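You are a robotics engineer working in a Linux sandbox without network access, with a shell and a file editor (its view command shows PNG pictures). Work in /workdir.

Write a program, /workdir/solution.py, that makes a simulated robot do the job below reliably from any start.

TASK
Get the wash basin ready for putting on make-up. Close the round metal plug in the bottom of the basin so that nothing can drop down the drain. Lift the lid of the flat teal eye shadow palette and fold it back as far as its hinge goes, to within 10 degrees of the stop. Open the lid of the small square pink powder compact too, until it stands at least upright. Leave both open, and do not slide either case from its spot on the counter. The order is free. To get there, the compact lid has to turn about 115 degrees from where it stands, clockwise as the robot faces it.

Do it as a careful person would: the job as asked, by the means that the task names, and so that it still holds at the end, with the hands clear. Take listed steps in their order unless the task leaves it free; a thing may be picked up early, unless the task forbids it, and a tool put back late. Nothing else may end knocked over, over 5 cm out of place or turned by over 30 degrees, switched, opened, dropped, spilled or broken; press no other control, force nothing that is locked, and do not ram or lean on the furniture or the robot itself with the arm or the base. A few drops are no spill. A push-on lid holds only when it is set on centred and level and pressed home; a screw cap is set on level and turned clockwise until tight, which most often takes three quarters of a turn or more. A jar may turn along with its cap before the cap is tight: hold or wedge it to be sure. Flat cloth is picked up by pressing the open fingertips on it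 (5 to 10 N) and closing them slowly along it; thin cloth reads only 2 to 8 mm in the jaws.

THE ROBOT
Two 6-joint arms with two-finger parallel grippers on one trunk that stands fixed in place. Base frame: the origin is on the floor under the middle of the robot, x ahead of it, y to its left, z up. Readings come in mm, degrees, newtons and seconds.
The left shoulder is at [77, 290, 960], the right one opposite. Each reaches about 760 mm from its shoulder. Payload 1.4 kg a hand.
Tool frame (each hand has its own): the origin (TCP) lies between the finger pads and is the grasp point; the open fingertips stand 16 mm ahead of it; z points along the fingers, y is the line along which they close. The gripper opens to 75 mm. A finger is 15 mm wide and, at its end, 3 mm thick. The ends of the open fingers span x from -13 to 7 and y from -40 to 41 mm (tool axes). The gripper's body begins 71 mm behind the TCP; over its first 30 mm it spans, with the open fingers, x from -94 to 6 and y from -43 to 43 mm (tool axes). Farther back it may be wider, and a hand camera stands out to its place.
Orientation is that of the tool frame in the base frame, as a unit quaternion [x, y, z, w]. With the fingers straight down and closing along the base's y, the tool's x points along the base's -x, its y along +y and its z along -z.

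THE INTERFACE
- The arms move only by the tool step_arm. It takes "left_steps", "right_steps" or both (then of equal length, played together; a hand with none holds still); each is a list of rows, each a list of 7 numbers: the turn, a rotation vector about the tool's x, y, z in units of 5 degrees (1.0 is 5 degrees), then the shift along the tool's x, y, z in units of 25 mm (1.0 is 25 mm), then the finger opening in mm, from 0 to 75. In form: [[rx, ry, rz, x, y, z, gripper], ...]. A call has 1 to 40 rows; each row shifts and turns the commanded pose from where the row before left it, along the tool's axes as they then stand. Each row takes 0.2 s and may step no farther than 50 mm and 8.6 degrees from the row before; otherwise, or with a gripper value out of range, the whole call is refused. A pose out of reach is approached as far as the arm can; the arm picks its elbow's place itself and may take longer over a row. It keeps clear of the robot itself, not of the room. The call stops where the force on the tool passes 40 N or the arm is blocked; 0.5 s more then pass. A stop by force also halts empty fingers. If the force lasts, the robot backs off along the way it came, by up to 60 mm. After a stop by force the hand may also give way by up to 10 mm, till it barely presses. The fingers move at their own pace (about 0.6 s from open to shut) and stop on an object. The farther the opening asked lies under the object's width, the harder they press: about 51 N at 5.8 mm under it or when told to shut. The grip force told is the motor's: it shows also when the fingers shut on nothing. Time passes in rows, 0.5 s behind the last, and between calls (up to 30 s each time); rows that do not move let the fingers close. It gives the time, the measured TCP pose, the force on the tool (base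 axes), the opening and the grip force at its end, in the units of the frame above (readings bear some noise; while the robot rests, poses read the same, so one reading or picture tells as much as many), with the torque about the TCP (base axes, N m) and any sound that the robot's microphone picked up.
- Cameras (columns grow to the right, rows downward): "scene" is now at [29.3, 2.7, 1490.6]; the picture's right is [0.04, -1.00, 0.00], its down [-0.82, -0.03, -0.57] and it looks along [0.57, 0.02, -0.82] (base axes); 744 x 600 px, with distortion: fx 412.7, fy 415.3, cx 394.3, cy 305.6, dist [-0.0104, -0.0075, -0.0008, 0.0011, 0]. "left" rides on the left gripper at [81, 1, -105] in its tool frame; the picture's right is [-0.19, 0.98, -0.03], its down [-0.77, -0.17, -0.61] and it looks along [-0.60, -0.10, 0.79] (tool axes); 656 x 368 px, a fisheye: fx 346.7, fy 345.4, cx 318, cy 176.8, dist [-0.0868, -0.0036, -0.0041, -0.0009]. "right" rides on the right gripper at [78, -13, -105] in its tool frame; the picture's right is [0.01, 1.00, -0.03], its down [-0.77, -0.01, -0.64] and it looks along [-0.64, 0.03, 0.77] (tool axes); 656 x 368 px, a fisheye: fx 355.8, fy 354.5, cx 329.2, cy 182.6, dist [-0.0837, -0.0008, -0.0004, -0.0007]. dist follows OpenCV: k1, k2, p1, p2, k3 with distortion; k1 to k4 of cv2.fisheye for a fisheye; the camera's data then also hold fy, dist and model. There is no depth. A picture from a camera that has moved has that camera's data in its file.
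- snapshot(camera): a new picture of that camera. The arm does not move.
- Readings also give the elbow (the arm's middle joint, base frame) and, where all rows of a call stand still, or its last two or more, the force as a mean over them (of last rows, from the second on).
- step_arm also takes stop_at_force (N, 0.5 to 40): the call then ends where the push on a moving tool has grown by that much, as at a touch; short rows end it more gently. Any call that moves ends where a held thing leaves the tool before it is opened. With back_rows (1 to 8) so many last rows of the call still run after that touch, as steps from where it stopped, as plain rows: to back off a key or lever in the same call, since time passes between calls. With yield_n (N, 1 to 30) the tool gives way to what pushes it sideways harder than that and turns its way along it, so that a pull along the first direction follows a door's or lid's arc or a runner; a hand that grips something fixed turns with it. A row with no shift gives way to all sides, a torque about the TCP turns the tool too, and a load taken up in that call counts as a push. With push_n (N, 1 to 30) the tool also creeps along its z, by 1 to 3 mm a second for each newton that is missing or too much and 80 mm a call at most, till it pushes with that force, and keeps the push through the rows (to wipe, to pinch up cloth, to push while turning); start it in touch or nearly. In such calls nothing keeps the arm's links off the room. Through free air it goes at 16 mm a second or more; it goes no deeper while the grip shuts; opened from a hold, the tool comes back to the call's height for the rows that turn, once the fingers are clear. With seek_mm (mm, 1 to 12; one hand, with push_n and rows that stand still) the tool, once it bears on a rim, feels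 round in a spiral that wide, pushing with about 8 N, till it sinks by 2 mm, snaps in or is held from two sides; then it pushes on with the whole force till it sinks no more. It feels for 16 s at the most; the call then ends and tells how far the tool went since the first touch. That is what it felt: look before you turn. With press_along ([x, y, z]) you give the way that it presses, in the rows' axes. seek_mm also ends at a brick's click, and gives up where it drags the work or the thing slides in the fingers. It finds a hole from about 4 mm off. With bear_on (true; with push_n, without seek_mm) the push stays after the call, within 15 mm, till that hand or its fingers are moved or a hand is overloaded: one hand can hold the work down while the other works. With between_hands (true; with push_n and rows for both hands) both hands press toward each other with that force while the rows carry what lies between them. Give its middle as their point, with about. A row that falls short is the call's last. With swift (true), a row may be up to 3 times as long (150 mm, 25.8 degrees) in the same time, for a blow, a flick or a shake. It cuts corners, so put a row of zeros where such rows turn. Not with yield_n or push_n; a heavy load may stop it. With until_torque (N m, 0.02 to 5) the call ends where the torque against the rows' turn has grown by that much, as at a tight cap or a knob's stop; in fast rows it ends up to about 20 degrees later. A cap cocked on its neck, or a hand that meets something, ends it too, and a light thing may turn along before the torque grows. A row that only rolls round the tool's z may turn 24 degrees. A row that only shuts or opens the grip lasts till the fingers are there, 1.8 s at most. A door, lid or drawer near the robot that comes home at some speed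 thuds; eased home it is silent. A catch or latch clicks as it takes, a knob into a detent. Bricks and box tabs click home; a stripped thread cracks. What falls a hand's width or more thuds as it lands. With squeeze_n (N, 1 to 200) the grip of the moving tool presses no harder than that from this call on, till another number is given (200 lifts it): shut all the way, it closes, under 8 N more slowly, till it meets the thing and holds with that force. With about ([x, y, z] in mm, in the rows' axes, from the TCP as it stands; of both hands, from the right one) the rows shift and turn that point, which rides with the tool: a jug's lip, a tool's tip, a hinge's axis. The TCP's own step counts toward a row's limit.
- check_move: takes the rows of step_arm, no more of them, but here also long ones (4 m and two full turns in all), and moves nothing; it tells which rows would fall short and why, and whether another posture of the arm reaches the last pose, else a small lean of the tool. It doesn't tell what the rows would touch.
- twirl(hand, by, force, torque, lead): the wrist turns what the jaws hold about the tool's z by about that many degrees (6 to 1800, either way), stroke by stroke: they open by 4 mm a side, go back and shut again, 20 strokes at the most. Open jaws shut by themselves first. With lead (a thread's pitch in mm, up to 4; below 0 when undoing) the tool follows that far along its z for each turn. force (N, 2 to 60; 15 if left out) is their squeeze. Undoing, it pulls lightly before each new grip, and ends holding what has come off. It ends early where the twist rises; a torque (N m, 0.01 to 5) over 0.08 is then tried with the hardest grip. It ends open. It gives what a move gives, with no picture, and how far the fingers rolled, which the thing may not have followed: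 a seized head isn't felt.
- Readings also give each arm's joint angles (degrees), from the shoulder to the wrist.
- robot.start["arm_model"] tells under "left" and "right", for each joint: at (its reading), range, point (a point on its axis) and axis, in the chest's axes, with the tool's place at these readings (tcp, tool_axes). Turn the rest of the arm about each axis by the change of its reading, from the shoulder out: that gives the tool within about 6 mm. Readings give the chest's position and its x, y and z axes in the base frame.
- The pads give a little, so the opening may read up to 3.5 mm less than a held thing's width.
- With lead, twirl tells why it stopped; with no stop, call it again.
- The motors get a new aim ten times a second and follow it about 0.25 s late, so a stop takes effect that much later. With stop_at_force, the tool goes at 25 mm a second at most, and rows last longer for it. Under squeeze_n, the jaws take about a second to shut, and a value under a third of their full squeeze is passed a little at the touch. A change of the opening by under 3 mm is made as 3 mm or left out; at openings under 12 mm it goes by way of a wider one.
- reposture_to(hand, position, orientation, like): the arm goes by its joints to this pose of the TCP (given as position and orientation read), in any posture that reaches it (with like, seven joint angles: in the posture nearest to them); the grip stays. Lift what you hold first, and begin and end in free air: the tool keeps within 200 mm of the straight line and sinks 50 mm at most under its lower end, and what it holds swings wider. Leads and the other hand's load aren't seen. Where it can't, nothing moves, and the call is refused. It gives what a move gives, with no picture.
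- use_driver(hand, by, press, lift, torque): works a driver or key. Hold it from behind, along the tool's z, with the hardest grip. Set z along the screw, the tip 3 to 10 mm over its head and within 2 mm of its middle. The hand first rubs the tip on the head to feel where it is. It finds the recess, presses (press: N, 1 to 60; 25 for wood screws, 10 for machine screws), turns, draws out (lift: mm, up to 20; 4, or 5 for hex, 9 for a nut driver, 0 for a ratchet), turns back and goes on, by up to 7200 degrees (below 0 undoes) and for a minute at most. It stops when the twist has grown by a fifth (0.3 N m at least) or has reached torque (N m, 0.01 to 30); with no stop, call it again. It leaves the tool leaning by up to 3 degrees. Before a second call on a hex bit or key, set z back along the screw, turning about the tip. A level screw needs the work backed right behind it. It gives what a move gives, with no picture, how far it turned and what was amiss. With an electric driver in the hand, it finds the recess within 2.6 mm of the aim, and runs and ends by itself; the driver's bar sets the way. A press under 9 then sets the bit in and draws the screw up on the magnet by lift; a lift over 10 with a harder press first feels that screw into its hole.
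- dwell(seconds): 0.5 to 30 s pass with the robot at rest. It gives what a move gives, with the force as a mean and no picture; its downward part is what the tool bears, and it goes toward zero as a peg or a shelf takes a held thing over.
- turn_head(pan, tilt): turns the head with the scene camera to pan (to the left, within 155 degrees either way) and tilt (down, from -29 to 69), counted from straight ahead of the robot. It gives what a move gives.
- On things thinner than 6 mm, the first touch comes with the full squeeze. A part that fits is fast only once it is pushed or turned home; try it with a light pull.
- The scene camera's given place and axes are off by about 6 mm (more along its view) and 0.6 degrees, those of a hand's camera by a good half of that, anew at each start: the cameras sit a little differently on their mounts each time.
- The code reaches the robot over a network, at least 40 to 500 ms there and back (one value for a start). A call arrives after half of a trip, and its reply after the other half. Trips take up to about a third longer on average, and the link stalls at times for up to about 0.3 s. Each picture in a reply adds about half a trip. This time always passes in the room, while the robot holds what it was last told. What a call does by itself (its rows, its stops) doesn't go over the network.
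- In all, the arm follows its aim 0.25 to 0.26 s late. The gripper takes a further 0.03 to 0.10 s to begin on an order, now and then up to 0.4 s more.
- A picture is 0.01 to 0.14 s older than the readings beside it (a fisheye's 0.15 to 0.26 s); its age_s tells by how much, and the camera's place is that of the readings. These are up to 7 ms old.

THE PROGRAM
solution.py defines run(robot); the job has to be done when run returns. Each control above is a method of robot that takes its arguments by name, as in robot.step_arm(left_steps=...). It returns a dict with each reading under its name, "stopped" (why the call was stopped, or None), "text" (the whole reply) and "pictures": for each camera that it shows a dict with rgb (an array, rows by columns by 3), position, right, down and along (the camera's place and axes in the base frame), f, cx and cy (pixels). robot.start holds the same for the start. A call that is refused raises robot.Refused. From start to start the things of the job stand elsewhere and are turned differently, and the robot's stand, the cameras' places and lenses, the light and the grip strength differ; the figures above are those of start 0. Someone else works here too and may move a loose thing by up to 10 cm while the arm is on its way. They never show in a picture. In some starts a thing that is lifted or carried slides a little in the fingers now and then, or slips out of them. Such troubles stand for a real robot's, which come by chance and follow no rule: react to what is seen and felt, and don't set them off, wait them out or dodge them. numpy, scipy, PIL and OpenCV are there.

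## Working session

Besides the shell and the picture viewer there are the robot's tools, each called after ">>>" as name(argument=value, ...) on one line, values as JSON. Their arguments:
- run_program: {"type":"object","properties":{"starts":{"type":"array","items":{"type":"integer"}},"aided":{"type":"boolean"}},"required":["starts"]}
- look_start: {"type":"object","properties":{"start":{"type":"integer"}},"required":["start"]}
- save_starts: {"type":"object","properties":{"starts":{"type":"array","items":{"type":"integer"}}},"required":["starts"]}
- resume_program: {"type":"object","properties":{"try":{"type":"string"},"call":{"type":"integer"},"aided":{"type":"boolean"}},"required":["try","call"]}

Start 0 reads:
time_s: 0.0
left_position: [304.0, 131.8, 984.1]
left_orientation: [0.003, 1.0, 0.001, -0.006]
left_contact_force: [-0.5, -0.5, -0.4]
left_torque: [-0.03, 0.0, -0.01]
left_gripper_width: 74.9
left_finger_force: 0.0
left_joint angles: [30.2, 14.1, 0.0, 87.9, 78.7, 89.8, 29.9]
left_elbow: [133.1, 257.9, 1216.2]
right_position: [299.9, -144.0, 983.9]
right_orientation: [-0.001, 1.0, 0.004, -0.001]
right_contact_force: [0.7, -0.3, -0.4]
right_torque: [0.0, -0.01, 0.01]
right_gripper_width: 74.9
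right_finger_force: 0.0
right_joint angles: [28.6, 11.2, 0.0, 91.4, 77.3, 89.5, 28.4]
right_elbow: [123.0, -266.2, 1219.0]
chest position: [0.1, 0.0, 960.0]
chest axes: [[1.0, 0.0001, 0.0], [-0.0001, 1.0, 0.0], [0.0, 0.0, 1.0]]
head pan, tilt: [2.1, 55.1]
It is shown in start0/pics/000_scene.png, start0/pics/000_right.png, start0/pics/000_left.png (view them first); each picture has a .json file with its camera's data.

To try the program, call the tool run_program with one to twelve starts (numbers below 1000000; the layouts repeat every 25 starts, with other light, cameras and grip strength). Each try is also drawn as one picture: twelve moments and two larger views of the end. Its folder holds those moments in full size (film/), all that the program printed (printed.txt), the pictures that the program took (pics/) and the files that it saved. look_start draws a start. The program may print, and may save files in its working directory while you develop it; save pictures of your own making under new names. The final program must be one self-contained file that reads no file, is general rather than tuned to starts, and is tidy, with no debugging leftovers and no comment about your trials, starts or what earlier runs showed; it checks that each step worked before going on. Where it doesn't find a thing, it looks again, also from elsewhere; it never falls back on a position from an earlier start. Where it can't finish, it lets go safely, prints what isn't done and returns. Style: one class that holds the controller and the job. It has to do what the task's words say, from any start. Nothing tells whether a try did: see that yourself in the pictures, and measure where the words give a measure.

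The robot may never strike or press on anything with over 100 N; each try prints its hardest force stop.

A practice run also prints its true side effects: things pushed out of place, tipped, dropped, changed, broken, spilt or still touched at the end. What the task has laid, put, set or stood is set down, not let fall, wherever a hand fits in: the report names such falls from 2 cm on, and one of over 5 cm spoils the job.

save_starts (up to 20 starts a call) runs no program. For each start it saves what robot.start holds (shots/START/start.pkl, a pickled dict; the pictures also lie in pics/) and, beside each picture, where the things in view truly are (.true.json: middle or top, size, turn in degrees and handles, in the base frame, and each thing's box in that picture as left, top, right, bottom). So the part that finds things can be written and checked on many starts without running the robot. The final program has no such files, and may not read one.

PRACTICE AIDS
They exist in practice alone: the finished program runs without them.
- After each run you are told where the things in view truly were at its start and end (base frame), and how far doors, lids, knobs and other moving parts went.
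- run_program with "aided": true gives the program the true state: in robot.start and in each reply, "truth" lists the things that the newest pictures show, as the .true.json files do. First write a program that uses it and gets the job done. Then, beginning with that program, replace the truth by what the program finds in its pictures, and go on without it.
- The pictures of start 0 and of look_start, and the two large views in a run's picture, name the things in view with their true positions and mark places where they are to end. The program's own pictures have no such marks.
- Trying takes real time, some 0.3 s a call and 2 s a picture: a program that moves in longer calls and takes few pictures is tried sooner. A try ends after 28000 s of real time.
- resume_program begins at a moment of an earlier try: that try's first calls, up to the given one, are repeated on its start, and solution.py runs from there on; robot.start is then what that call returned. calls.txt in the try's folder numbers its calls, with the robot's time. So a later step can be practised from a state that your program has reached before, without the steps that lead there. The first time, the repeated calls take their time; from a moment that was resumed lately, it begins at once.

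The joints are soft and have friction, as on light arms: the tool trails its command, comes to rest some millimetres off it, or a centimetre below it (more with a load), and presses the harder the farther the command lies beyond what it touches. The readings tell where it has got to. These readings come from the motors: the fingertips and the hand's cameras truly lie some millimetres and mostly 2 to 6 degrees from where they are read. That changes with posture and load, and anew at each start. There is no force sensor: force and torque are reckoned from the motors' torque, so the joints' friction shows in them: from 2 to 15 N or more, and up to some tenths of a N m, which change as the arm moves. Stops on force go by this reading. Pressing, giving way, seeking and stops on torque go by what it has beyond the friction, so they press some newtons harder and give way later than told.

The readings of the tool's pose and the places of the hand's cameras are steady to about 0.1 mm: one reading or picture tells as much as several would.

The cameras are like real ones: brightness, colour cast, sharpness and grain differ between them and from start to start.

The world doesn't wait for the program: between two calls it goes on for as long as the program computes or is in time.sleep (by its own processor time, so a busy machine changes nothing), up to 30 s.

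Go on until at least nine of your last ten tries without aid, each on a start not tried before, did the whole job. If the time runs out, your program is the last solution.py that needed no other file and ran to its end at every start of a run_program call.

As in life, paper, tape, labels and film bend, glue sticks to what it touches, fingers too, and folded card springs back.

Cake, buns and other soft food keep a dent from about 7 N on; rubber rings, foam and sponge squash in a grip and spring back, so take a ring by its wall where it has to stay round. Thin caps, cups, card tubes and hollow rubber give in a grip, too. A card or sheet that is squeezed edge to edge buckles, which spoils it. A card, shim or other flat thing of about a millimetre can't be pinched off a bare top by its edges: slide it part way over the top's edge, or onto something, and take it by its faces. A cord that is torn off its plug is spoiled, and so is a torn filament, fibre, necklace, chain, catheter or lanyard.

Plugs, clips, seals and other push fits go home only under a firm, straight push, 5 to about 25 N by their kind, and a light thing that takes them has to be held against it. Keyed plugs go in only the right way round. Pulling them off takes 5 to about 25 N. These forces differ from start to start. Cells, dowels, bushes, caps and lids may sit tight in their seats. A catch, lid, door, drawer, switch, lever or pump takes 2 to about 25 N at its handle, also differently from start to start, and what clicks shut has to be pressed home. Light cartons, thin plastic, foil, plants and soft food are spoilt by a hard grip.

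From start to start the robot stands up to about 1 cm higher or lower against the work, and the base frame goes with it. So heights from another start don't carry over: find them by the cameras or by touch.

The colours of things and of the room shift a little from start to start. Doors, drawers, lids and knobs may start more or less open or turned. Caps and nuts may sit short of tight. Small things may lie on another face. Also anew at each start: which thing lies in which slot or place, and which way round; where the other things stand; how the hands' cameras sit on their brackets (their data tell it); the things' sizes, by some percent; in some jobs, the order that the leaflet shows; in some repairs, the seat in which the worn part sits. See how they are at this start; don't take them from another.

```bash
cd /workdir; ls -laR . | head -50; cat start0/pics/*.json; python3 -c "import cv2, scipy, numpy; print(cv2.__version__, scipy.__version__, numpy.__version__)"; nproc; free -g
```

```text
.:
total 16
drwxr-xr-x  4 agent agent 4096 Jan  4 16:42 .
drwxr-xr-x 22 root  root  4096 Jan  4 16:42 ..
drwxr-xr-x  2 agent agent 4096 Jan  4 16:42 pics
drwxr-xr-x  3 agent agent 4096 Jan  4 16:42 start0

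./pics:
total 8
drwxr-xr-x 2 agent agent 4096 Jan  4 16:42 .
drwxr-xr-x 4 agent agent 4096 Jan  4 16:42 ..

./start0:
total 12
drwxr-xr-x 3 agent agent 4096 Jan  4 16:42 .
drwxr-xr-x 4 agent agent 4096 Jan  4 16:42 ..
drwxr-xr-x 2 agent agent 4096 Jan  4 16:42 pics

./start0/pics:
total 1272
drwxr-xr-x 2 agent agent   4096 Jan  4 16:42 .
drwxr-xr-x 3 agent agent   4096 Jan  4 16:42 ..
-rw-r--r-- 1 agent agent    275 Jan  1  1970 000_left.json
-rw-r--r-- 1 agent agent 366933 Jan  1  1970 000_left.png
-rw-r--r-- 1 agent agent    277 Jan  1  1970 000_right.json
-rw-r--r-- 1 agent agent 352689 Jan  1  1970 000_right.png
-rw-r--r-- 1 agent agent    273 Jan  1  1970 000_scene.json
-rw-r--r-- 1 agent agent 556674 Jan  1  1970 000_scene.png
{"position": [224.0, 132.5, 1091.1], "right": [0.1974, 0.9799, 0.0262], "down": [0.7806, -0.1733, 0.6005], "along": [0.593, -0.0981, -0.7993], "f": 346.7, "cx": 318.0, "cy": 176.8, "fy": 345.4, "dist": [-0.0868, -0.0036, -0.0041, -0.0009], "model": "fisheye", "age_s": 0.231}{"position": [221.1, -156.7, 1088.7], "right": [-0.0127, 0.9993, 0.0345], "down": [0.7702, -0.0122, 0.6377], "along": [0.6376, 0.0346, -0.7696], "f": 355.8, "cx": 329.2, "cy": 182.6, "fy": 354.5, "dist": [-0.0837, -0.0008, -0.0004, -0.0007], "model": "fisheye", "age_s": 0.221}{"position": [29.3, 2.7, 1490.6], "right": [0.0361, -0.9993, 0.0], "down": [-0.8197, -0.0296, -0.5721], "along": [0.5717, 0.0207, -0.8202], "f": 412.7, "cx": 394.3, "cy": 305.6, "fy": 415.3, "dist": [-0.0104, -0.0075, -0.0008, 0.0011, 0], "model": "radial", "age_s": 0.046}4.12.0 1.16.1 2.3.5
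2
               total        used        free      shared  buff/cache   available
Mem:               3           0           3           0           0           3
Swap:              0           0           0
```

View /workdir/start0/pics/000_scene.png

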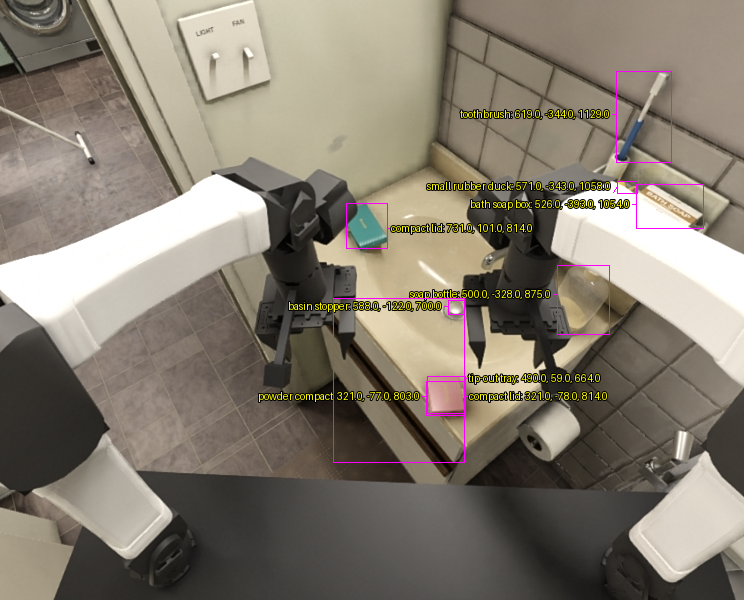

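View /workdir/start0/pics/000_right.png

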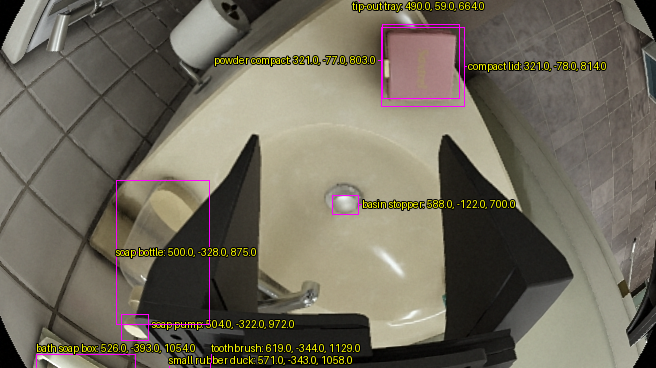

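View /workdir/start0/pics/000_left.png

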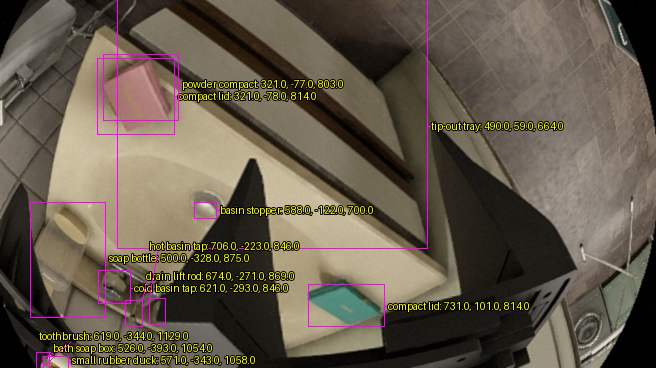

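>>> save_starts(starts=[0,1,2,3,4,5,6,7,8,9,10,11])

```text
shots/0: start.pkl, pics/000_scene.true.json, pics/000_right.true.json, pics/000_left.true.json
shots/1: start.pkl, pics/000_scene.true.json, pics/000_right.true.json, pics/000_left.true.json
shots/2: start.pkl, pics/000_scene.true.json, pics/000_right.true.json, pics/000_left.true.json
shots/3: start.pkl, pics/000_scene.true.json, pics/000_right.true.json, pics/000_left.true.json
shots/4: start.pkl, pics/000_scene.true.json, pics/000_right.true.json, pics/000_left.true.json
shots/5: start.pkl, pics/000_scene.true.json, pics/000_right.true.json, pics/000_left.true.json
shots/6: start.pkl, pics/000_scene.true.json, pics/000_right.true.json, pics/000_left.true.json
shots/7: start.pkl, pics/000_scene.true.json, pics/000_right.true.json, pics/000_left.true.json
shots/8: start.pkl, pics/000_scene.true.json, pics/000_right.true.json, pics/000_left.true.json
shots/9: start.pkl, pics/000_scene.true.json, pics/000_right.true.json, pics/000_left.true.json
shots/10: start.pkl, pics/000_scene.true.json, pics/000_right.true.json, pics/000_left.true.json
shots/11: start.pkl, pics/000_scene.true.json, pics/000_right.true.json, pics/000_left.true.json
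```

>>> look_start(start=1)

```text
time_s: 0.0
left_position: [269.3, 289.2, 1016.0]
left_orientation: [0.001, 1.0, 0.003, -0.001]
left_contact_force: [0.4, 1.2, 0.6]
left_torque: [0.01, 0.0, -0.01]
left_gripper_width: 75.0
left_finger_force: 0.2
left_joint angles: [2.6, -3.5, 0.0, 99.8, 83.8, 90.3, 2.6]
left_elbow: [63.9, 299.7, 1224.1]
right_position: [396.8, -300.9, 884.1]
right_orientation: [-0.003, 1.0, -0.004, -0.001]
right_contact_force: [0.6, -0.2, 0.6]
right_torque: [-0.01, -0.05, 0.0]
right_gripper_width: 75.0
right_finger_force: 0.0
right_joint angles: [0.1, 26.8, 0.0, 93.4, 59.9, 90.4, -0.3]
right_elbow: [198.9, -300.0, 1196.0]
chest position: [-0.0, 0.1, 959.8]
chest axes: [[1.0, 0.0, 0.0], [0.0, 1.0, 0.0], [0.0, 0.0, 1.0]]
head pan, tilt: [37.5, 53.9]
pictures: runs/002_start1/pics/000_scene.png, runs/002_start1/pics/000_right.png, runs/002_start1/pics/000_left.png
```

```bash
cd /workdir; cat shots/0/pics/000_scene.true.json; echo; cat shots/0/pics/000_left.true.json; echo; python3 -c "
import pickle
d=pickle.load(open('shots/0/start.pkl','rb'))
for k,v in d.items():
    if k=='pictures':
        for c,p in v.items(): print(c,{a:(b if a!='rgb' else b.shape) for a,b in p.items()})
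    else: print(k,':',v)
"
```

```text
{"time_s": 0.0, "things": [{"name": "basin stopper", "centre": [588.0, -122.0, 700.0], "moves": "slides", "axis": [0.0, 0.0, 1.0], "now": 14.0, "shut_open": [0.0, 14.0], "box": [448, 300, 464, 314]}, {"name": "compact lid", "centre": [731.0, 101.0, 814.0], "handles": [[714.0, 133.0, 813.0]], "moves": "turns", "axis": [0.89, 0.46, -0.02], "pivot": [747.0, 69.0, 812.0], "now": -0.0, "shut_open": [0.0, 115.0], "box": [346, 203, 387, 248]}, {"name": "compact lid", "centre": [321.0, -78.0, 814.0], "handles": [[324.0, -109.0, 814.0]], "moves": "turns", "axis": [-0.99, -0.11, 0.0], "pivot": [318.0, -48.0, 810.0], "now": -0.0, "shut_open": [0.0, 115.0], "box": [427, 376, 465, 413]}, {"name": "powder compact", "centre": [321.0, -77.0, 803.0], "size": [64.0, 59.0, 12.0], "yaw": 6.0, "tilt": 0, "foot_top_z": [797.0, 809.0], "box": [426, 381, 464, 415]}, {"name": "soap pump", "centre": [504.0, -322.0, 972.0], "handles": [[500.0, -328.0, 980.0]], "moves": "slides", "axis": [0.0, 0.0, -1.0], "now": -0.0, "shut_open": [0.0, 12.0]}, {"name": "soap bottle", "centre": [500.0, -328.0, 875.0], "size": [82.0, 56.0, 154.0], "yaw": -155.0, "tilt": 0, "foot_top_z": [797.0, 952.0], "box": [557, 265, 609, 334]}, {"name": "small rubber duck", "centre": [571.0, -343.0, 1058.0], "size": [31.0, 38.0, 37.0], "yaw": -171.0, "tilt": 0, "foot_top_z": [1039.0, 1076.0], "box": [617, 181, 637, 193]}, {"name": "bath soap box", "centre": [526.0, -393.0, 1054.0], "size": [88.0, 56.0, 30.0], "yaw": -141.0, "tilt": 0, "foot_top_z": [1039.0, 1069.0], "box": [636, 184, 703, 228]}, {"name": "tip-out tray", "centre": [490.0, 59.0, 664.0], "handles": [[487.0, 63.0, 717.0]], "moves": "turns", "axis": [-0.77, -0.63, 0.0], "pivot": [482.0, 69.0, 612.0], "now": -0.0, "shut_open": [0.0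, 40.0], "box": [333, 298, 464, 462]}, {"name": "cold basin tap", "centre": [621.0, -293.0, 846.0], "handles": [[621.0, -293.0, 850.0]], "moves": "turns", "axis": [0.0, 0.0, -1.0], "pivot": [621.0, -293.0, 828.0], "now": 0.0, "shut_open": [0.0, 120.0]}, {"name": "toothbrush", "centre": [619.0, -344.0, 1129.0], "size": [180.0, 11.0, 15.0], "yaw": -51.0, "tilt": 90, "foot_top_z": [1039.0, 1219.0], "box": [616, 71, 671, 162]}, {"name": "drain lift rod", "centre": [674.0, -271.0, 869.0], "handles": [[674.0, -271.0, 880.0]], "moves": "slides", "axis": [0.0, 0.0, 1.0], "now": -0.0, "shut_open": [0.0, 20.0]}, {"name": "hot basin tap", "centre": [706.0, -223.0, 846.0], "handles": [[706.0, -223.0, 850.0]], "moves": "turns", "axis": [0.0, 0.0, 1.0], "pivot": [706.0, -223.0, 828.0], "now": 0.0, "shut_open": [0.0, 120.0]}]}
{"time_s": 0.0, "things": [{"name": "basin stopper", "centre": [588.0, -122.0, 700.0], "moves": "slides", "axis": [0.0, 0.0, 1.0], "now": 14.0, "shut_open": [0.0, 14.0], "box": [194, 202, 216, 218]}, {"name": "compact lid", "centre": [731.0, 101.0, 814.0], "handles": [[714.0, 133.0, 813.0]], "moves": "turns", "axis": [0.89, 0.46, -0.02], "pivot": [747.0, 69.0, 812.0], "now": -0.0, "shut_open": [0.0, 115.0], "box": [308, 284, 384, 326]}, {"name": "compact lid", "centre": [321.0, -78.0, 814.0], "handles": [[324.0, -109.0, 814.0]], "moves": "turns", "axis": [-0.99, -0.11, 0.0], "pivot": [318.0, -48.0, 810.0], "now": -0.0, "shut_open": [0.0, 115.0], "box": [97, 58, 174, 134]}, {"name": "powder compact", "centre": [321.0, -77.0, 803.0], "size": [64.0, 59.0, 12.0], "yaw": 6.0, "tilt": 0, "foot_top_z": [797.0, 809.0], "box": [103, 54, 178, 120]}, {"name": "soap pump", "centre": [504.0, -322.0, 972.0], "handles": [[500.0, -328.0, 980.0]], "moves": "slides", "axis": [0.0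, 0.0, -1.0], "now": -0.0, "shut_open": [0.0, 12.0]}, {"name": "soap bottle", "centre": [500.0, -328.0, 875.0], "size": [82.0, 56.0, 154.0], "yaw": -155.0, "tilt": 0, "foot_top_z": [797.0, 952.0], "box": [30, 202, 105, 317]}, {"name": "small rubber duck", "centre": [571.0, -343.0, 1058.0], "size": [31.0, 38.0, 37.0], "yaw": -171.0, "tilt": 0, "foot_top_z": [1039.0, 1076.0], "box": [43, 356, 68, 384]}, {"name": "bath soap box", "centre": [526.0, -393.0, 1054.0], "size": [88.0, 56.0, 30.0], "yaw": -141.0, "tilt": 0, "foot_top_z": [1039.0, 1069.0], "box": [36, 352, 49, 369]}, {"name": "tip-out tray", "centre": [490.0, 59.0, 664.0], "handles": [[487.0, 63.0, 717.0]], "moves": "turns", "axis": [-0.77, -0.63, 0.0], "pivot": [482.0, 69.0, 612.0], "now": -0.0, "shut_open": [0.0, 40.0], "box": [117, -1, 427, 248]}, {"name": "cold basin tap", "centre": [621.0, -293.0, 846.0], "handles": [[621.0, -293.0, 850.0]], "moves": "turns", "axis": [0.0, 0.0, -1.0], "pivot": [621.0, -293.0, 828.0], "now": 0.0, "shut_open": [0.0, 120.0], "box": [98, 270, 130, 303]}, {"name": "toothbrush", "centre": [619.0, -344.0, 1129.0], "size": [180.0, 11.0, 15.0], "yaw": -51.0, "tilt": 90, "foot_top_z": [1039.0, 1219.0], "box": [39, 370, 101, 440]}, {"name": "drain lift rod", "centre": [674.0, -271.0, 869.0], "handles": [[674.0, -271.0, 880.0]], "moves": "slides", "axis": [0.0, 0.0, 1.0], "now": -0.0, "shut_open": [0.0, 20.0], "box": [125, 300, 142, 326]}, {"name": "hot basin tap", "centre": [706.0, -223.0, 846.0], "handles": [[706.0, -223.0, 850.0]], "moves": "turns", "axis": [0.0, 0.0, 1.0], "pivot": [706.0, -223.0, 828.0], "now": 0.0, "shut_open": [0.0, 120.0], "box": [149, 298, 165, 324]}]}
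stopped : None
text : time_s: 0.0
left_position: [304.0, 131.8, 984.1]
left_orientation: [0.003, 1.0, 0.001, -0.006]
left_contact_force: [-0.5, -0.5, -0.4]
left_torque: [-0.03, 0.0, -0.01]
left_gripper_width: 74.9
left_finger_force: 0.0
left_joint angles: [30.2, 14.1, 0.0, 87.9, 78.7, 89.8, 29.9]
left_elbow: [133.1, 257.9, 1216.2]
right_position: [299.9, -144.0, 983.9]
right_orientation: [-0.001, 1.0, 0.004, -0.001]
right_contact_force: [0.7, -0.3, -0.4]
right_torque: [0.0, -0.01, 0.01]
right_gripper_width: 74.9
right_finger_force: 0.0
right_joint angles: [28.6, 11.2, 0.0, 91.4, 77.3, 89.5, 28.4]
right_elbow: [123.0, -266.2, 1219.0]
chest position: [0.1, 0.0, 960.0]
chest axes: [[1.0, 0.0001, 0.0], [-0.0001, 1.0, 0.0], [0.0, 0.0, 1.0]]
head pan, tilt: [2.1, 55.1]
time_s : 0.0
left_position : [304.0, 131.8, 984.1]
left_orientation : [0.003, 1.0, 0.001, -0.006]
left_contact_force : [-0.5, -0.5, -0.4]
left_torque : [-0.03, 0.0, -0.01]
left_gripper_width : 74.9
left_finger_force : 0.0
left_joint angles : [30.2, 14.1, 0.0, 87.9, 78.7, 89.8, 29.9]
left_elbow : [133.1, 257.9, 1216.2]
right_position : [299.9, -144.0, 983.9]
right_orientation : [-0.001, 1.0, 0.004, -0.001]
right_contact_force : [0.7, -0.3, -0.4]
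right_torque : [0.0, -0.01, 0.01]
right_gripper_width : 74.9
right_finger_force : 0.0
right_joint angles : [28.6, 11.2, 0.0, 91.4, 77.3, 89.5, 28.4]
right_elbow : [123.0, -266.2, 1219.0]
chest position : [0.1, 0.0, 960.0]
chest axes : [[1.0, 0.0001, 0.0], [-0.0001, 1.0, 0.0], [0.0, 0.0, 1.0]]
head pan, tilt : [2.1, 55.1]
scene {'position': array([  29.3,    2.7, 1490.6]), 'right': array([ 0.0361, -0.9993,  0.    ]), 'down': array([-0.8197, -0.0296, -0.5721]), 'along': array([ 0.5717,  0.0207, -0.8202]), 'f': 412.7, 'cx': 394.3, 'cy': 305.6, 'fy': 415.3, 'dist': array([-0.0104, -0.0075, -0.0008,  0.0011,  0.    ]), 'model': 'radial', 'age_s': 0.046, 'rgb': (600, 744, 3)}
right {'position': array([ 221.1, -156.7, 1088.7]), 'right': array([-0.0127,  0.9993,  0.0345]), 'down': array([ 0.7702, -0.0122,  0.6377]), 'along': array([ 0.6376,  0.0346, -0.7696]), 'f': 355.8, 'cx': 329.2, 'cy': 182.6, 'fy': 354.5, 'dist': array([-0.0837, -0.0008, -0.0004, -0.0007]), 'model': 'fisheye', 'age_s': 0.221, 'rgb': (368, 656, 3)}
left {'position': array([ 224. ,  132.5, 1091.1]), 'right': array([0.1974, 0.9799, 0.0262]), 'down': array([ 0.7806, -0.1733,  0.6005]), 'along': array([ 0.593 , -0.0981, -0.7993]), 'f': 346.7, 'cx': 318.0, 'cy': 176.8, 'fy': 345.4, 'dist': array([-0.0868, -0.0036, -0.0041, -0.0009]), 'model': 'fisheye', 'age_s': 0.231, 'rgb': (368, 656, 3)}
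arm_model : {'left': {'at': [30.22, 14.12, 0.0, 87.85, 78.67, 89.76, 29.94], 'range': [[-148.0, 173.0], [-88.0, 118.0], [0.0, 0.0], [2.0, 175.0], [-88.0, 88.0], [2.0, 178.0], [-118.0, 118.0]], 'point': [[60.0, 300.0, -40.9], [77.3, 289.9, 0.0], [77.3, 289.9, 0.0], [132.9, 257.5, 256.0], [350.8, 130.6, 263.9], [384.2, 111.2, 189.4], [349.7, 131.1, 154.6]], 'axis': [[0.0, 0.0, -1.0], [0.5033, 0.8641, 0.0], [0.0, 0.0, 0.0], [0.5033, 0.8641, 0.0], [0.5033, 0.8641, 0.0], [0.8641, -0.5033, -0.0113], [0.0119, -0.002, 0.9999]], 'slides': [False, False, False, False, False, False, False], 'tcp': [304.1, 131.6, 24.1], 'tool_axes': [[-0.9999, 0.0048, 0.0119], [0.0048, 1.0, 0.002], [-0.0119, 0.002, -0.9999]]}, 'right': {'at': [28.58, 11.18, 0.0, 91.44, 77.29, 89.53, 28.44], 'range': [[-148.0, 173.0], [-88.0, 118.0], [0.0, 0.0], [2.0, 175.0], [-88.0, 88.0], [2.0, 178.0], [-118.0, 118.0]], 'point': [[60.0, -300.0, -40.9], [77.6, -290.4, 0.0], [77.6, -290.4, 0.0], [122.5, -265.9, 259.0], [344.0, -145.3, 264.0], [378.8, -126.4, 190.1], [344.0, -145.0, 154.7]], 'axis': [[0.0, 0.0, 1.0], [-0.4783, 0.8782, 0.0], [0.0, 0.0, 0.0], [-0.4783, 0.8782, 0.0], [-0.4783, 0.8782, 0.0], [-0.8782, -0.4783, -0.0016], [-0.0026, 0.008, -1.0]], 'slides': [False, False, False, False, False, False, False], 'tcp': [299.7, -144.0, 23.8], 'tool_axes': [[-1.0, -0.0024, 0.0025], [-0.0024, 1.0, 0.008], [-0.0026, 0.008, -1.0]]}}
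```

View /workdir/runs/002_start1/pics/000_scene.png

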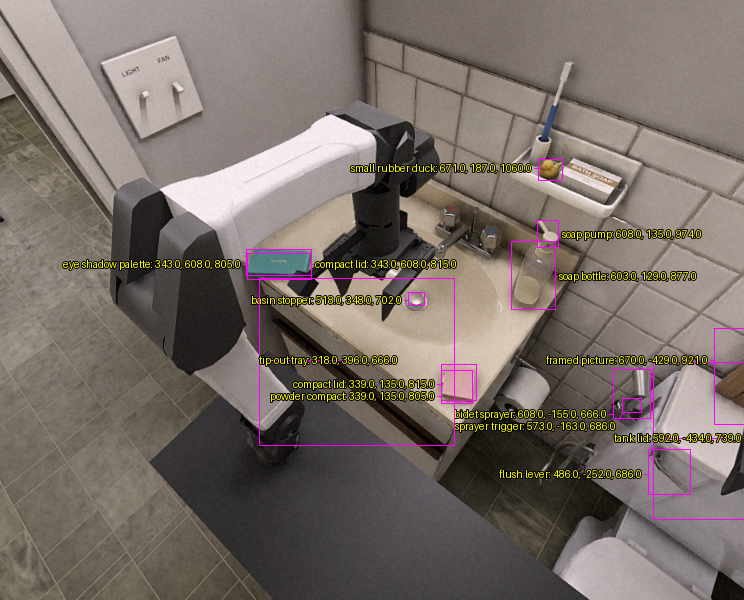

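View /workdir/runs/002_start1/pics/000_left.png

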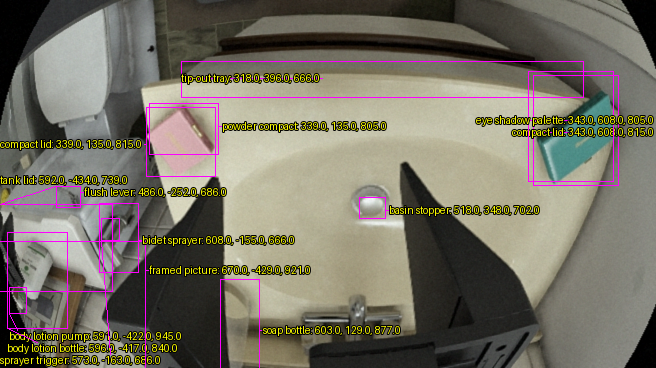

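>>> save_starts(starts=[12,13,14,15,16,17,18,19,20,21,22,23,24])

```text
shots/12: start.pkl, pics/000_scene.true.json, pics/000_right.true.json, pics/000_left.true.json
shots/13: start.pkl, pics/000_scene.true.json, pics/000_right.true.json, pics/000_left.true.json
shots/14: start.pkl, pics/000_scene.true.json, pics/000_right.true.json, pics/000_left.true.json
shots/15: start.pkl, pics/000_scene.true.json, pics/000_right.true.json, pics/000_left.true.json
shots/16: start.pkl, pics/000_scene.true.json, pics/000_right.true.json, pics/000_left.true.json
shots/17: start.pkl, pics/000_scene.true.json, pics/000_right.true.json, pics/000_left.true.json
shots/18: start.pkl, pics/000_scene.true.json, pics/000_right.true.json, pics/000_left.true.json
shots/19: start.pkl, pics/000_scene.true.json, pics/000_right.true.json, pics/000_left.true.json
shots/20: start.pkl, pics/000_scene.true.json, pics/000_right.true.json, pics/000_left.true.json
shots/21: start.pkl, pics/000_scene.true.json, pics/000_right.true.json, pics/000_left.true.json
shots/22: start.pkl, pics/000_scene.true.json, pics/000_right.true.json, pics/000_left.true.json
shots/23: start.pkl, pics/000_scene.true.json, pics/000_right.true.json, pics/000_left.true.json
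shots/24: start.pkl, pics/000_scene.true.json, pics/000_right.true.json, pics/000_left.true.json
```

```bash
cd /workdir; mkdir -p dev; cat > dev/summ.py <<'E'
import json,pickle,glob,sys,numpy as np
def things(s):
    T={}
    for c in ['scene','left','right']:
        for t in json.load(open(f'/workdir/shots/{s}/pics/000_{c}.true.json'))['things']:
            key=(t['name'],tuple(t['centre']))
            T.setdefault(key,t)
    return list(T.values())
if __name__=='__main__':
  for s in sorted(int(p.split('/')[-1]) for p in glob.glob('/workdir/shots/*')):
    d=pickle.load(open(f'/workdir/shots/{s}/start.pkl','rb'))
    print('==',s,d['left_position'],d['right_position'],d['head pan, tilt'])
    for t in things(s):
        n=t['name']
        if n in('basin stopper','drain lift rod'): print('  ',n,t['centre'],t.get('handles'),t['now'],t['shut_open'])
        if n=='compact lid': print('  ',n,t['centre'],t['handles'],t['axis'],t['pivot'],t['now'],t['shut_open'])
        if n in('powder compact','eye shadow palette','soap bottle'): print('  ',n,t['centre'],t['size'],t['yaw'],t['tilt'],t['foot_top_z'])
        if n=='tip-out tray': print('  ',n,t['pivot'],round(np.degrees(np.arctan2(t['axis'][1],t['axis'][0]))))
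E
python3 dev/summ.py
```

```text
== 0 [304.0, 131.8, 984.1] [299.9, -144.0, 983.9] [2.1, 55.1]
   basin stopper [588.0, -122.0, 700.0] None 14.0 [0.0, 14.0]
   compact lid [731.0, 101.0, 814.0] [[714.0, 133.0, 813.0]] [0.89, 0.46, -0.02] [747.0, 69.0, 812.0] -0.0 [0.0, 115.0]
   compact lid [321.0, -78.0, 814.0] [[324.0, -109.0, 814.0]] [-0.99, -0.11, 0.0] [318.0, -48.0, 810.0] -0.0 [0.0, 115.0]
   powder compact [321.0, -77.0, 803.0] [64.0, 59.0, 12.0] 6.0 0 [797.0, 809.0]
   soap bottle [500.0, -328.0, 875.0] [82.0, 56.0, 154.0] -155.0 0 [797.0, 952.0]
   tip-out tray [482.0, 69.0, 612.0] -141
   drain lift rod [674.0, -271.0, 869.0] [[674.0, -271.0, 880.0]] -0.0 [0.0, 20.0]
== 1 [269.3, 289.2, 1016.0] [396.8, -300.9, 884.1] [37.5, 53.9]
   basin stopper [518.0, 348.0, 702.0] None 14.0 [0.0, 14.0]
   compact lid [343.0, 608.0, 815.0] [[375.0, 630.0, 815.0]] [0.57, -0.82, 0.0] [313.0, 587.0, 812.0] -0.0 [0.0, 115.0]
   compact lid [339.0, 135.0, 815.0] [[326.0, 161.0, 815.0]] [0.9, 0.44, 0.0] [351.0, 110.0, 811.0] -0.0 [0.0, 115.0]
   powder compact [339.0, 135.0, 805.0] [61.0, 56.0, 11.0] -154.0 0 [799.0, 811.0]
   tip-out tray [305.0, 397.0, 614.0] -93
   eye shadow palette [343.0, 608.0, 805.0] [135.0, 72.0, 11.0] 125.0 0 [799.0, 811.0]
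   soap bottle [603.0, 129.0, 877.0] [82.0, 56.0, 154.0] -161.0 0 [800.0, 954.0]
== 2 [306.3, 249.4, 1029.3] [269.1, -27.3, 991.2] [8.7, 48.9]
   basin stopper [694.0, 194.0, 711.0] None 14.0 [0.0, 14.0]
   compact lid [591.0, 437.0, 824.0] [[563.0, 458.0, 823.0]] [0.6, 0.8, -0.01] [618.0, 417.0, 822.0] -0.0 [0.0, 115.0]
   compact lid [527.0, -69.0, 824.0] [[556.0, -78.0, 824.0]] [-0.28, -0.96, 0.0] [500.0, -61.0, 820.0] -0.0 [0.0, 115.0]
   powder compact [527.0, -69.0, 814.0] [61.0, 56.0, 11.0] 74.0 0 [808.0, 820.0]
   tip-out tray [476.0, 212.0, 622.0] -84
   eye shadow palette [591.0, 436.0, 815.0] [124.0, 67.0, 10.0] -127.0 2 [808.0, 822.0]
== 3 [315.6, 106.4, 982.5] [309.4, -127.9, 980.9] [-6.1, 57.9]
   basin stopper [691.0, -33.0, 695.0] None 14.0 [0.0, 14.0]
   compact lid [635.0, 243.0, 810.0] [[599.0, 238.0, 810.0]] [-0.15, 0.99, -0.02] [671.0, 248.0, 806.0] -0.0 [0.0, 115.0]
   compact lid [493.0, -217.0, 809.0] [[463.0, -210.0, 809.0]] [0.24, 0.97, 0.0] [522.0, -224.0, 805.0] -0.0 [0.0, 115.0]
   powder compact [494.0, -217.0, 799.0] [63.0, 58.0, 12.0] -104.0 0 [793.0, 805.0]
   tip-out tray [478.0, 16.0, 607.0] -93
   eye shadow palette [636.0, 243.0, 800.0] [131.0, 71.0, 11.0] -82.0 1 [793.0, 807.0]
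== 4 [312.2, 240.5, 999.7] [291.7, -418.5, 998.0] [4.3, 58.0]
   basin stopper [586.0, -1.0, 710.0] None 14.0 [0.0, 14.0]
   compact lid [631.0, 307.0, 824.0] [[652.0, 340.0, 824.0]] [0.85, -0.52, 0.0] [612.0, 275.0, 820.0] -0.0 [0.0, 115.0]
   compact lid [320.0, -63.0, 822.0] [[318.0, -90.0, 822.0]] [-1.0, 0.09, 0.0] [323.0, -36.0, 819.0] -0.0 [0.0, 115.0]
   soap bottle [524.0, -204.0, 885.0] [82.0, 56.0, 154.0] -150.0 0 [808.0, 962.0]
   powder compact [320.0, -62.0, 813.0] [57.0, 52.0, 10.0] -5.0 0 [808.0, 818.0]
   tip-out tray [448.0, 168.0, 622.0] -131
   eye shadow palette [631.0, 307.0, 814.0] [139.0, 75.0, 12.0] 149.0 0 [808.0, 820.0]
== 5 [292.4, 161.6, 987.4] [261.2, -80.5, 987.8] [-5.9, 53.3]
   basin stopper [613.0, -42.0, 701.0] None 14.0 [0.0, 14.0]
   compact lid [751.0, 192.0, 816.0] [[714.0, 197.0, 816.0]] [0.14, 0.99, -0.03] [787.0, 187.0, 813.0] -0.0 [0.0, 115.0]
   compact lid [317.0, -76.0, 814.0] [[293.0, -93.0, 814.0]] [-0.59, 0.81, 0.0] [341.0, -58.0, 811.0] -0.0 [0.0, 115.0]
   powder compact [318.0, -75.0, 805.0] [62.0, 57.0, 11.0] -54.0 0 [799.0, 810.0]
   tip-out tray [483.0, 134.0, 613.0] -133
   soap bottle [579.0, -300.0, 876.0] [82.0, 56.0, 154.0] -169.0 0 [799.0, 953.0]
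== 6 [245.9, 308.9, 985.9] [271.3, 8.8, 987.0] [24.9, 49.4]
   basin stopper [532.0, 342.0, 703.0] None 14.0 [0.0, 14.0]
   compact lid [513.0, 607.0, 817.0] [[518.0, 643.0, 815.0]] [0.99, -0.12, 0.0] [509.0, 572.0, 815.0] -0.0 [0.0, 115.0]
   compact lid [438.0, 104.0, 816.0] [[468.0, 95.0, 816.0]] [-0.26, -0.96, 0.0] [409.0, 112.0, 813.0] -0.0 [0.0, 115.0]
   powder compact [438.0, 104.0, 806.0] [65.0, 59.0, 12.0] 75.0 0 [800.0, 812.0]
   tip-out tray [320.0, 393.0, 614.0] -93
   soap bottle [606.0, 143.0, 877.0] [82.0, 56.0, 154.0] -113.0 0 [800.0, 954.0]
   eye shadow palette [513.0, 606.0, 807.0] [129.0, 70.0, 11.0] 173.0 2 [800.0, 814.0]
== 7 [305.8, 130.0, 973.0] [299.7, -143.6, 972.1] [-11.1, 58.6]
   basin stopper [560.0, -61.0, 693.0] None 14.0 [0.0, 14.0]
   compact lid [650.0, 217.0, 804.0] [[644.0, 251.0, 804.0]] [0.98, 0.18, 0.0] [656.0, 185.0, 801.0] -0.0 [0.0, 115.0]
   compact lid [348.0, -160.0, 806.0] [[366.0, -183.0, 806.0]] [-0.8, -0.6, -0.02] [332.0, -137.0, 802.0] -0.0 [0.0, 115.0]
   powder compact [348.0, -159.0, 796.0] [60.0, 55.0, 11.0] 37.0 1 [790.0, 802.0]
   soap bottle [426.0, -241.0, 867.0] [82.0, 56.0, 154.0] -171.0 0 [790.0, 944.0]
   tip-out tray [456.0, 131.0, 604.0] -141
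   drain lift rod [645.0, -211.0, 861.0] [[645.0, -211.0, 873.0]] -0.0 [0.0, 20.0]
   eye shadow palette [650.0, 217.0, 795.0] [122.0, 66.0, 10.0] -169.0 0 [790.0, 800.0]
== 8 [291.4, 159.5, 985.8] [263.2, -75.7, 985.7] [-7.0, 61.4]
   basin stopper [593.0, -1.0, 706.0] None 14.0 [0.0, 14.0]
   compact lid [683.0, 240.0, 819.0] [[697.0, 209.0, 820.0]] [-0.9, -0.43, 0.02] [668.0, 270.0, 815.0] -0.0 [0.0, 115.0]
   compact lid [432.0, -170.0, 819.0] [[413.0, -193.0, 819.0]] [-0.76, 0.65, 0.0] [451.0, -149.0, 815.0] -0.0 [0.0, 115.0]
   powder compact [432.0, -170.0, 809.0] [61.0, 56.0, 11.0] -41.0 0 [803.0, 814.0]
   soap bottle [553.0, -205.0, 880.0] [82.0, 56.0, 154.0] -156.0 0 [803.0, 957.0]
   tip-out tray [450.0, 164.0, 617.0] -129
   eye shadow palette [682.0, 240.0, 810.0] [122.0, 66.0, 10.0] 26.0 2 [803.0, 817.0]
== 9 [301.6, 139.3, 985.6] [271.0, -449.2, 982.3] [-13.6, 48.8]
   basin stopper [623.0, -96.0, 701.0] None 14.0 [0.0, 14.0]
   compact lid [729.0, 208.0, 814.0] [[750.0, 178.0, 814.0]] [-0.81, -0.58, 0.0] [708.0, 236.0, 810.0] -0.0 [0.0, 115.0]
   compact lid [380.0, -108.0, 814.0] [[354.0, -124.0, 814.0]] [-0.53, 0.85, 0.0] [404.0, -92.0, 811.0] -0.0 [0.0, 115.0]
   powder compact [380.0, -107.0, 804.0] [63.0, 58.0, 12.0] -58.0 0 [799.0, 810.0]
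   soap bottle [535.0, -296.0, 876.0] [82.0, 56.0, 154.0] -154.0 0 [799.0, 953.0]
   tip-out tray [517.0, 95.0, 613.0] -141
== 10 [300.7, 141.8, 990.9] [249.9, -104.8, 1015.7] [1.7, 48.3]
   basin stopper [619.0, -71.0, 708.0] None 14.0 [0.0, 14.0]
   compact lid [701.0, 201.0, 820.0] [[691.0, 235.0, 820.0]] [0.96, 0.27, 0.0] [710.0, 168.0, 817.0] -0.0 [0.0, 115.0]
   compact lid [364.0, -104.0, 820.0] [[343.0, -85.0, 820.0]] [0.68, 0.74, 0.0] [384.0, -123.0, 817.0] -0.0 [0.0, 115.0]
   powder compact [364.0, -104.0, 811.0] [59.0, 54.0, 11.0] -133.0 0 [805.0, 816.0]
   tip-out tray [499.0, 112.0, 619.0] -137
   soap bottle [583.0, -270.0, 882.0] [82.0, 56.0, 154.0] -173.0 0 [805.0, 959.0]
   eye shadow palette [701.0, 201.0, 811.0] [127.0, 68.0, 11.0] -164.0 0 [805.0, 816.0]
== 11 [270.3, 364.8, 1033.8] [397.0, -302.3, 884.2] [43.1, 49.2]
   basin stopper [495.0, 409.0, 706.0] None 14.0 [0.0, 14.0]
   compact lid [454.0, 684.0, 819.0] [[465.0, 718.0, 818.0]] [0.95, -0.33, 0.01] [443.0, 652.0, 817.0] -0.0 [0.0, 115.0]
   compact lid [473.0, 177.0, 818.0] [[499.0, 185.0, 818.0]] [0.31, -0.95, 0.0] [448.0, 168.0, 814.0] -0.0 [0.0, 115.0]
   powder compact [473.0, 176.0, 809.0] [56.0, 51.0, 10.0] 108.0 0 [803.0, 814.0]
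   tip-out tray [278.0, 437.0, 617.0] -87
== 12 [323.7, 223.3, 986.8] [313.6, -114.9, 988.0] [18.9, 58.8]
   basin stopper [627.0, -5.0, 702.0] None 14.0 [0.0, 14.0]
   compact lid [675.0, 276.0, 815.0] [[692.0, 243.0, 815.0]] [-0.89, -0.45, 0.0] [659.0, 308.0, 812.0] -0.0 [0.0, 115.0]
   compact lid [433.0, -132.0, 814.0] [[407.0, -141.0, 814.0]] [-0.33, 0.94, 0.0] [458.0, -123.0, 811.0] -0.0 [0.0, 115.0]
   powder compact [434.0, -132.0, 805.0] [57.0, 52.0, 10.0] -71.0 0 [800.0, 810.0]
   soap bottle [593.0, -235.0, 877.0] [82.0, 56.0, 154.0] 174.0 0 [800.0, 954.0]
   tip-out tray [484.0, 160.0, 614.0] -129
   eye shadow palette [675.0, 276.0, 805.0] [132.0, 71.0, 11.0] 27.0 0 [800.0, 811.0]
== 13 [290.0, 168.3, 1012.2] [276.3, -442.7, 988.4] [-4.3, 52.3]
   basin stopper [592.0, -40.0, 704.0] None 14.0 [0.0, 14.0]
   compact lid [680.0, 248.0, 817.0] [[707.0, 274.0, 817.0]] [0.69, -0.72, 0.0] [654.0, 223.0, 813.0] -0.0 [0.0, 115.0]
   compact lid [363.0, -113.0, 816.0] [[342.0, -94.0, 816.0]] [0.66, 0.75, 0.0] [384.0, -131.0, 813.0] -0.0 [0.0, 115.0]
   soap bottle [542.0, -275.0, 878.0] [82.0, 56.0, 154.0] -123.0 0 [801.0, 955.0]
   powder compact [364.0, -113.0, 807.0] [59.0, 54.0, 11.0] -132.0 0 [801.0, 812.0]
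   tip-out tray [472.0, 143.0, 615.0] -137
== 14 [310.1, 122.3, 992.1] [251.2, -107.1, 1024.2] [2.4, 46.1]
   basin stopper [608.0, -11.0, 712.0] None 14.0 [0.0, 14.0]
   compact lid [405.0, -129.0, 824.0] [[397.0, -101.0, 824.0]] [0.96, 0.27, 0.0] [412.0, -156.0, 821.0] -0.0 [0.0, 115.0]
   powder compact [405.0, -130.0, 815.0] [59.0, 54.0, 11.0] -165.0 0 [809.0, 820.0]
   tip-out tray [478.0, 165.0, 623.0] -133
   soap bottle [548.0, -247.0, 886.0] [82.0, 56.0, 154.0] -145.0 0 [809.0, 963.0]
== 15 [256.1, 90.3, 1019.9] [266.1, -460.7, 981.6] [-15.0, 65.9]
   basin stopper [636.0, -109.0, 702.0] None 14.0 [0.0, 14.0]
   compact lid [730.0, 193.0, 814.0] [[749.0, 222.0, 814.0]] [0.83, -0.55, 0.0] [711.0, 164.0, 811.0] -0.0 [0.0, 115.0]
   compact lid [369.0, -129.0, 815.0] [[368.0, -160.0, 815.0]] [-1.0, 0.04, 0.0] [371.0, -100.0, 812.0] -0.0 [0.0, 115.0]
   powder compact [369.0, -129.0, 805.0] [62.0, 57.0, 11.0] -3.0 0 [799.0, 811.0]
   soap bottle [547.0, -328.0, 876.0] [82.0, 56.0, 154.0] -137.0 0 [799.0, 953.0]
   tip-out tray [520.0, 76.0, 613.0] -138
== 16 [307.2, 127.4, 995.3] [285.8, -167.6, 995.0] [-1.1, 57.4]
   basin stopper [576.0, -60.0, 710.0] None 14.0 [0.0, 14.0]
   compact lid [758.0, 151.0, 823.0] [[781.0, 180.0, 822.0]] [0.78, -0.62, 0.0] [736.0, 123.0, 820.0] -0.0 [0.0, 115.0]
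   compact lid [348.0, -150.0, 822.0] [[342.0, -178.0, 822.0]] [-0.98, 0.2, 0.0] [354.0, -122.0, 819.0] -0.0 [0.0, 115.0]
   powder compact [348.0, -149.0, 813.0] [59.0, 54.0, 11.0] -12.0 0 [807.0, 818.0]
   soap bottle [543.0, -287.0, 884.0] [82.0, 56.0, 154.0] 152.0 0 [807.0, 961.0]
   tip-out tray [452.0, 120.0, 621.0] -135
   drain lift rod [676.0, -200.0, 878.0] [[676.0, -200.0, 890.0]] -0.0 [0.0, 20.0]
== 17 [309.9, 382.6, 989.7] [272.3, 19.0, 989.7] [28.6, 63.7]
   basin stopper [489.0, 391.0, 705.0] None 14.0 [0.0, 14.0]
   compact lid [364.0, 652.0, 817.0] [[332.0, 669.0, 817.0]] [0.47, 0.89, 0.0] [396.0, 635.0, 814.0] -0.0 [0.0, 115.0]
   compact lid [334.0, 196.0, 818.0] [[303.0, 199.0, 818.0]] [0.1, 0.99, 0.0] [364.0, 193.0, 815.0] -0.0 [0.0, 115.0]
   powder compact [335.0, 196.0, 808.0] [64.0, 59.0, 12.0] -96.0 0 [802.0, 814.0]
   tip-out tray [272.0, 423.0, 616.0] -88
   eye shadow palette [364.0, 652.0, 808.0] [131.0, 70.0, 11.0] -118.0 0 [802.0, 813.0]
   drain lift rod [660.0, 369.0, 874.0] [[660.0, 369.0, 885.0]] -0.0 [0.0, 20.0]
   soap bottle [637.0, 188.0, 879.0] [82.0, 56.0, 154.0] -131.0 0 [802.0, 956.0]
== 18 [257.2, 94.3, 998.3] [251.1, -107.2, 1024.7] [20.4, 60.7]
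   basin stopper [552.0, -23.0, 710.0] None 14.0 [0.0, 14.0]
   compact lid [314.0, -96.0, 822.0] [[287.0, -90.0, 822.0]] [0.21, 0.98, 0.0] [341.0, -102.0, 819.0] -0.0 [0.0, 115.0]
   powder compact [315.0, -96.0, 813.0] [58.0, 53.0, 11.0] -102.0 0 [808.0, 818.0]
   soap bottle [462.0, -226.0, 885.0] [82.0, 56.0, 154.0] -173.0 0 [808.0, 962.0]
   tip-out tray [435.0, 161.0, 622.0] -137
== 19 [294.3, 155.8, 983.0] [284.3, -429.3, 1010.5] [19.8, 48.8]
   basin stopper [610.0, -15.0, 696.0] None 14.0 [0.0, 14.0]
   compact lid [673.0, 304.0, 809.0] [[695.0, 335.0, 809.0]] [0.81, -0.59, 0.0] [652.0, 274.0, 806.0] -0.0 [0.0, 115.0]
   compact lid [383.0, -98.0, 808.0] [[402.0, -118.0, 808.0]] [-0.73, -0.68, 0.0] [365.0, -78.0, 805.0] -0.0 [0.0, 115.0]
   powder compact [383.0, -97.0, 799.0] [57.0, 52.0, 10.0] 43.0 0 [793.0, 804.0]
   soap bottle [525.0, -227.0, 870.0] [82.0, 56.0, 154.0] -141.0 0 [793.0, 947.0]
   tip-out tray [488.0, 166.0, 607.0] -136
== 20 [331.1, 217.3, 983.0] [274.2, -446.2, 1001.9] [0.0, 55.7]
   basin stopper [558.0, -75.0, 695.0] None 14.0 [0.0, 14.0]
   compact lid [651.0, 222.0, 808.0] [[656.0, 260.0, 808.0]] [0.99, -0.13, 0.0] [647.0, 185.0, 805.0] -0.0 [0.0, 115.0]
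   compact lid [282.0, -99.0, 806.0] [[303.0, -83.0, 806.0]] [0.63, -0.78, 0.0] [262.0, -116.0, 803.0] -0.0 [0.0, 115.0]
   soap bottle [467.0, -286.0, 869.0] [82.0, 56.0, 154.0] -173.0 0 [792.0, 946.0]
   tip-out tray [444.0, 111.0, 606.0] -138
   eye shadow palette [651.0, 222.0, 798.0] [135.0, 73.0, 11.0] 173.0 0 [792.0, 804.0]
   powder compact [282.0, -100.0, 797.0] [55.0, 51.0, 10.0] 129.0 0 [792.0, 803.0]
== 21 [263.4, 290.3, 981.8] [270.1, 38.5, 982.3] [24.0, 45.6]
   basin stopper [555.0, 357.0, 699.0] None 14.0 [0.0, 14.0]
   compact lid [491.0, 619.0, 813.0] [[522.0, 638.0, 813.0]] [0.53, -0.85, 0.03] [461.0, 600.0, 810.0] -0.0 [0.0, 115.0]
   compact lid [351.0, 160.0, 811.0] [[355.0, 131.0, 811.0]] [-0.99, -0.17, 0.0] [346.0, 187.0, 808.0] -0.0 [0.0, 115.0]
   powder compact [350.0, 160.0, 802.0] [59.0, 54.0, 11.0] 10.0 0 [796.0, 807.0]
   tip-out tray [345.0, 417.0, 610.0] -96
   soap bottle [659.0, 166.0, 874.0] [82.0, 56.0, 154.0] -125.0 0 [797.0, 951.0]
   eye shadow palette [491.0, 618.0, 804.0] [129.0, 69.0, 11.0] 122.0 1 [796.0, 811.0]
== 22 [317.0, 425.1, 987.4] [396.7, -297.3, 884.3] [23.8, 51.0]
   basin stopper [503.0, 380.0, 700.0] None 14.0 [0.0, 14.0]
   compact lid [483.0, 661.0, 813.0] [[477.0, 699.0, 813.0]] [0.99, 0.15, 0.0] [488.0, 625.0, 809.0] -0.0 [0.0, 115.0]
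   compact lid [385.0, 144.0, 813.0] [[360.0, 161.0, 813.0]] [0.57, 0.82, 0.0] [409.0, 127.0, 809.0] -0.0 [0.0, 115.0]
   tip-out tray [290.0, 427.0, 611.0] -92
   powder compact [386.0, 143.0, 803.0] [62.0, 57.0, 11.0] -124.0 0 [797.0, 808.0]
   eye shadow palette [483.0, 661.0, 803.0] [135.0, 73.0, 11.0] -171.0 0 [797.0, 808.0]
== 23 [243.1, 123.8, 1033.3] [256.5, -94.7, 997.8] [17.1, 38.4]
   basin stopper [700.0, 42.0, 709.0] None 14.0 [0.0, 14.0]
   compact lid [638.0, 289.0, 824.0] [[600.0, 277.0, 824.0]] [-0.3, 0.95, -0.03] [674.0, 300.0, 821.0] -0.0 [0.0, 115.0]
   compact lid [705.0, -204.0, 821.0] [[696.0, -233.0, 821.0]] [-0.95, 0.31, 0.0] [714.0, -177.0, 818.0] -0.0 [0.0, 115.0]
   tip-out tray [489.0, 98.0, 620.0] -95
== 24 [306.0, 134.8, 988.7] [308.6, -136.1, 992.7] [0.0, 57.8]
   basin stopper [623.0, -31.0, 706.0] None 14.0 [0.0, 14.0]
   compact lid [766.0, 190.0, 820.0] [[800.0, 200.0, 819.0]] [0.27, -0.96, 0.02] [733.0, 181.0, 818.0] -0.0 [0.0, 115.0]
   compact lid [371.0, -82.0, 819.0] [[375.0, -113.0, 819.0]] [-0.99, -0.12, 0.0] [368.0, -52.0, 816.0] -0.0 [0.0, 115.0]
   powder compact [371.0, -82.0, 809.0] [64.0, 59.0, 12.0] 7.0 0 [803.0, 815.0]
   soap bottle [563.0, -248.0, 880.0] [82.0, 56.0, 154.0] -134.0 0 [803.0, 957.0]
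   tip-out tray [480.0, 135.0, 617.0] -129
```

```bash
cd /workdir; cat > dev/mont.py <<'E'
import pickle,cv2,numpy as np
for k,rng in enumerate([range(0,6),range(6,12),range(12,18),range(18,24)]):
    ims=[]
    for s in rng:
        d=pickle.load(open(f'shots/{s}/start.pkl','rb'))
        im=d['pictures']['scene']['rgb'][:,:,::-1].copy()
        cv2.putText(im,str(s),(10,30),0,1,(0,0,255),2)
        ims.append(im[:520,60:700])
    cv2.imwrite(f'dev/m{k}.png',np.vstack([np.hstack(ims[:3]),np.hstack(ims[3:])]))
E
python3 dev/mont.py; ls shots/0/pics
```

```text
000_left.json
000_left.png
000_left.true.json
000_right.json
000_right.png
000_right.true.json
000_scene.json
000_scene.png
000_scene.true.json
```

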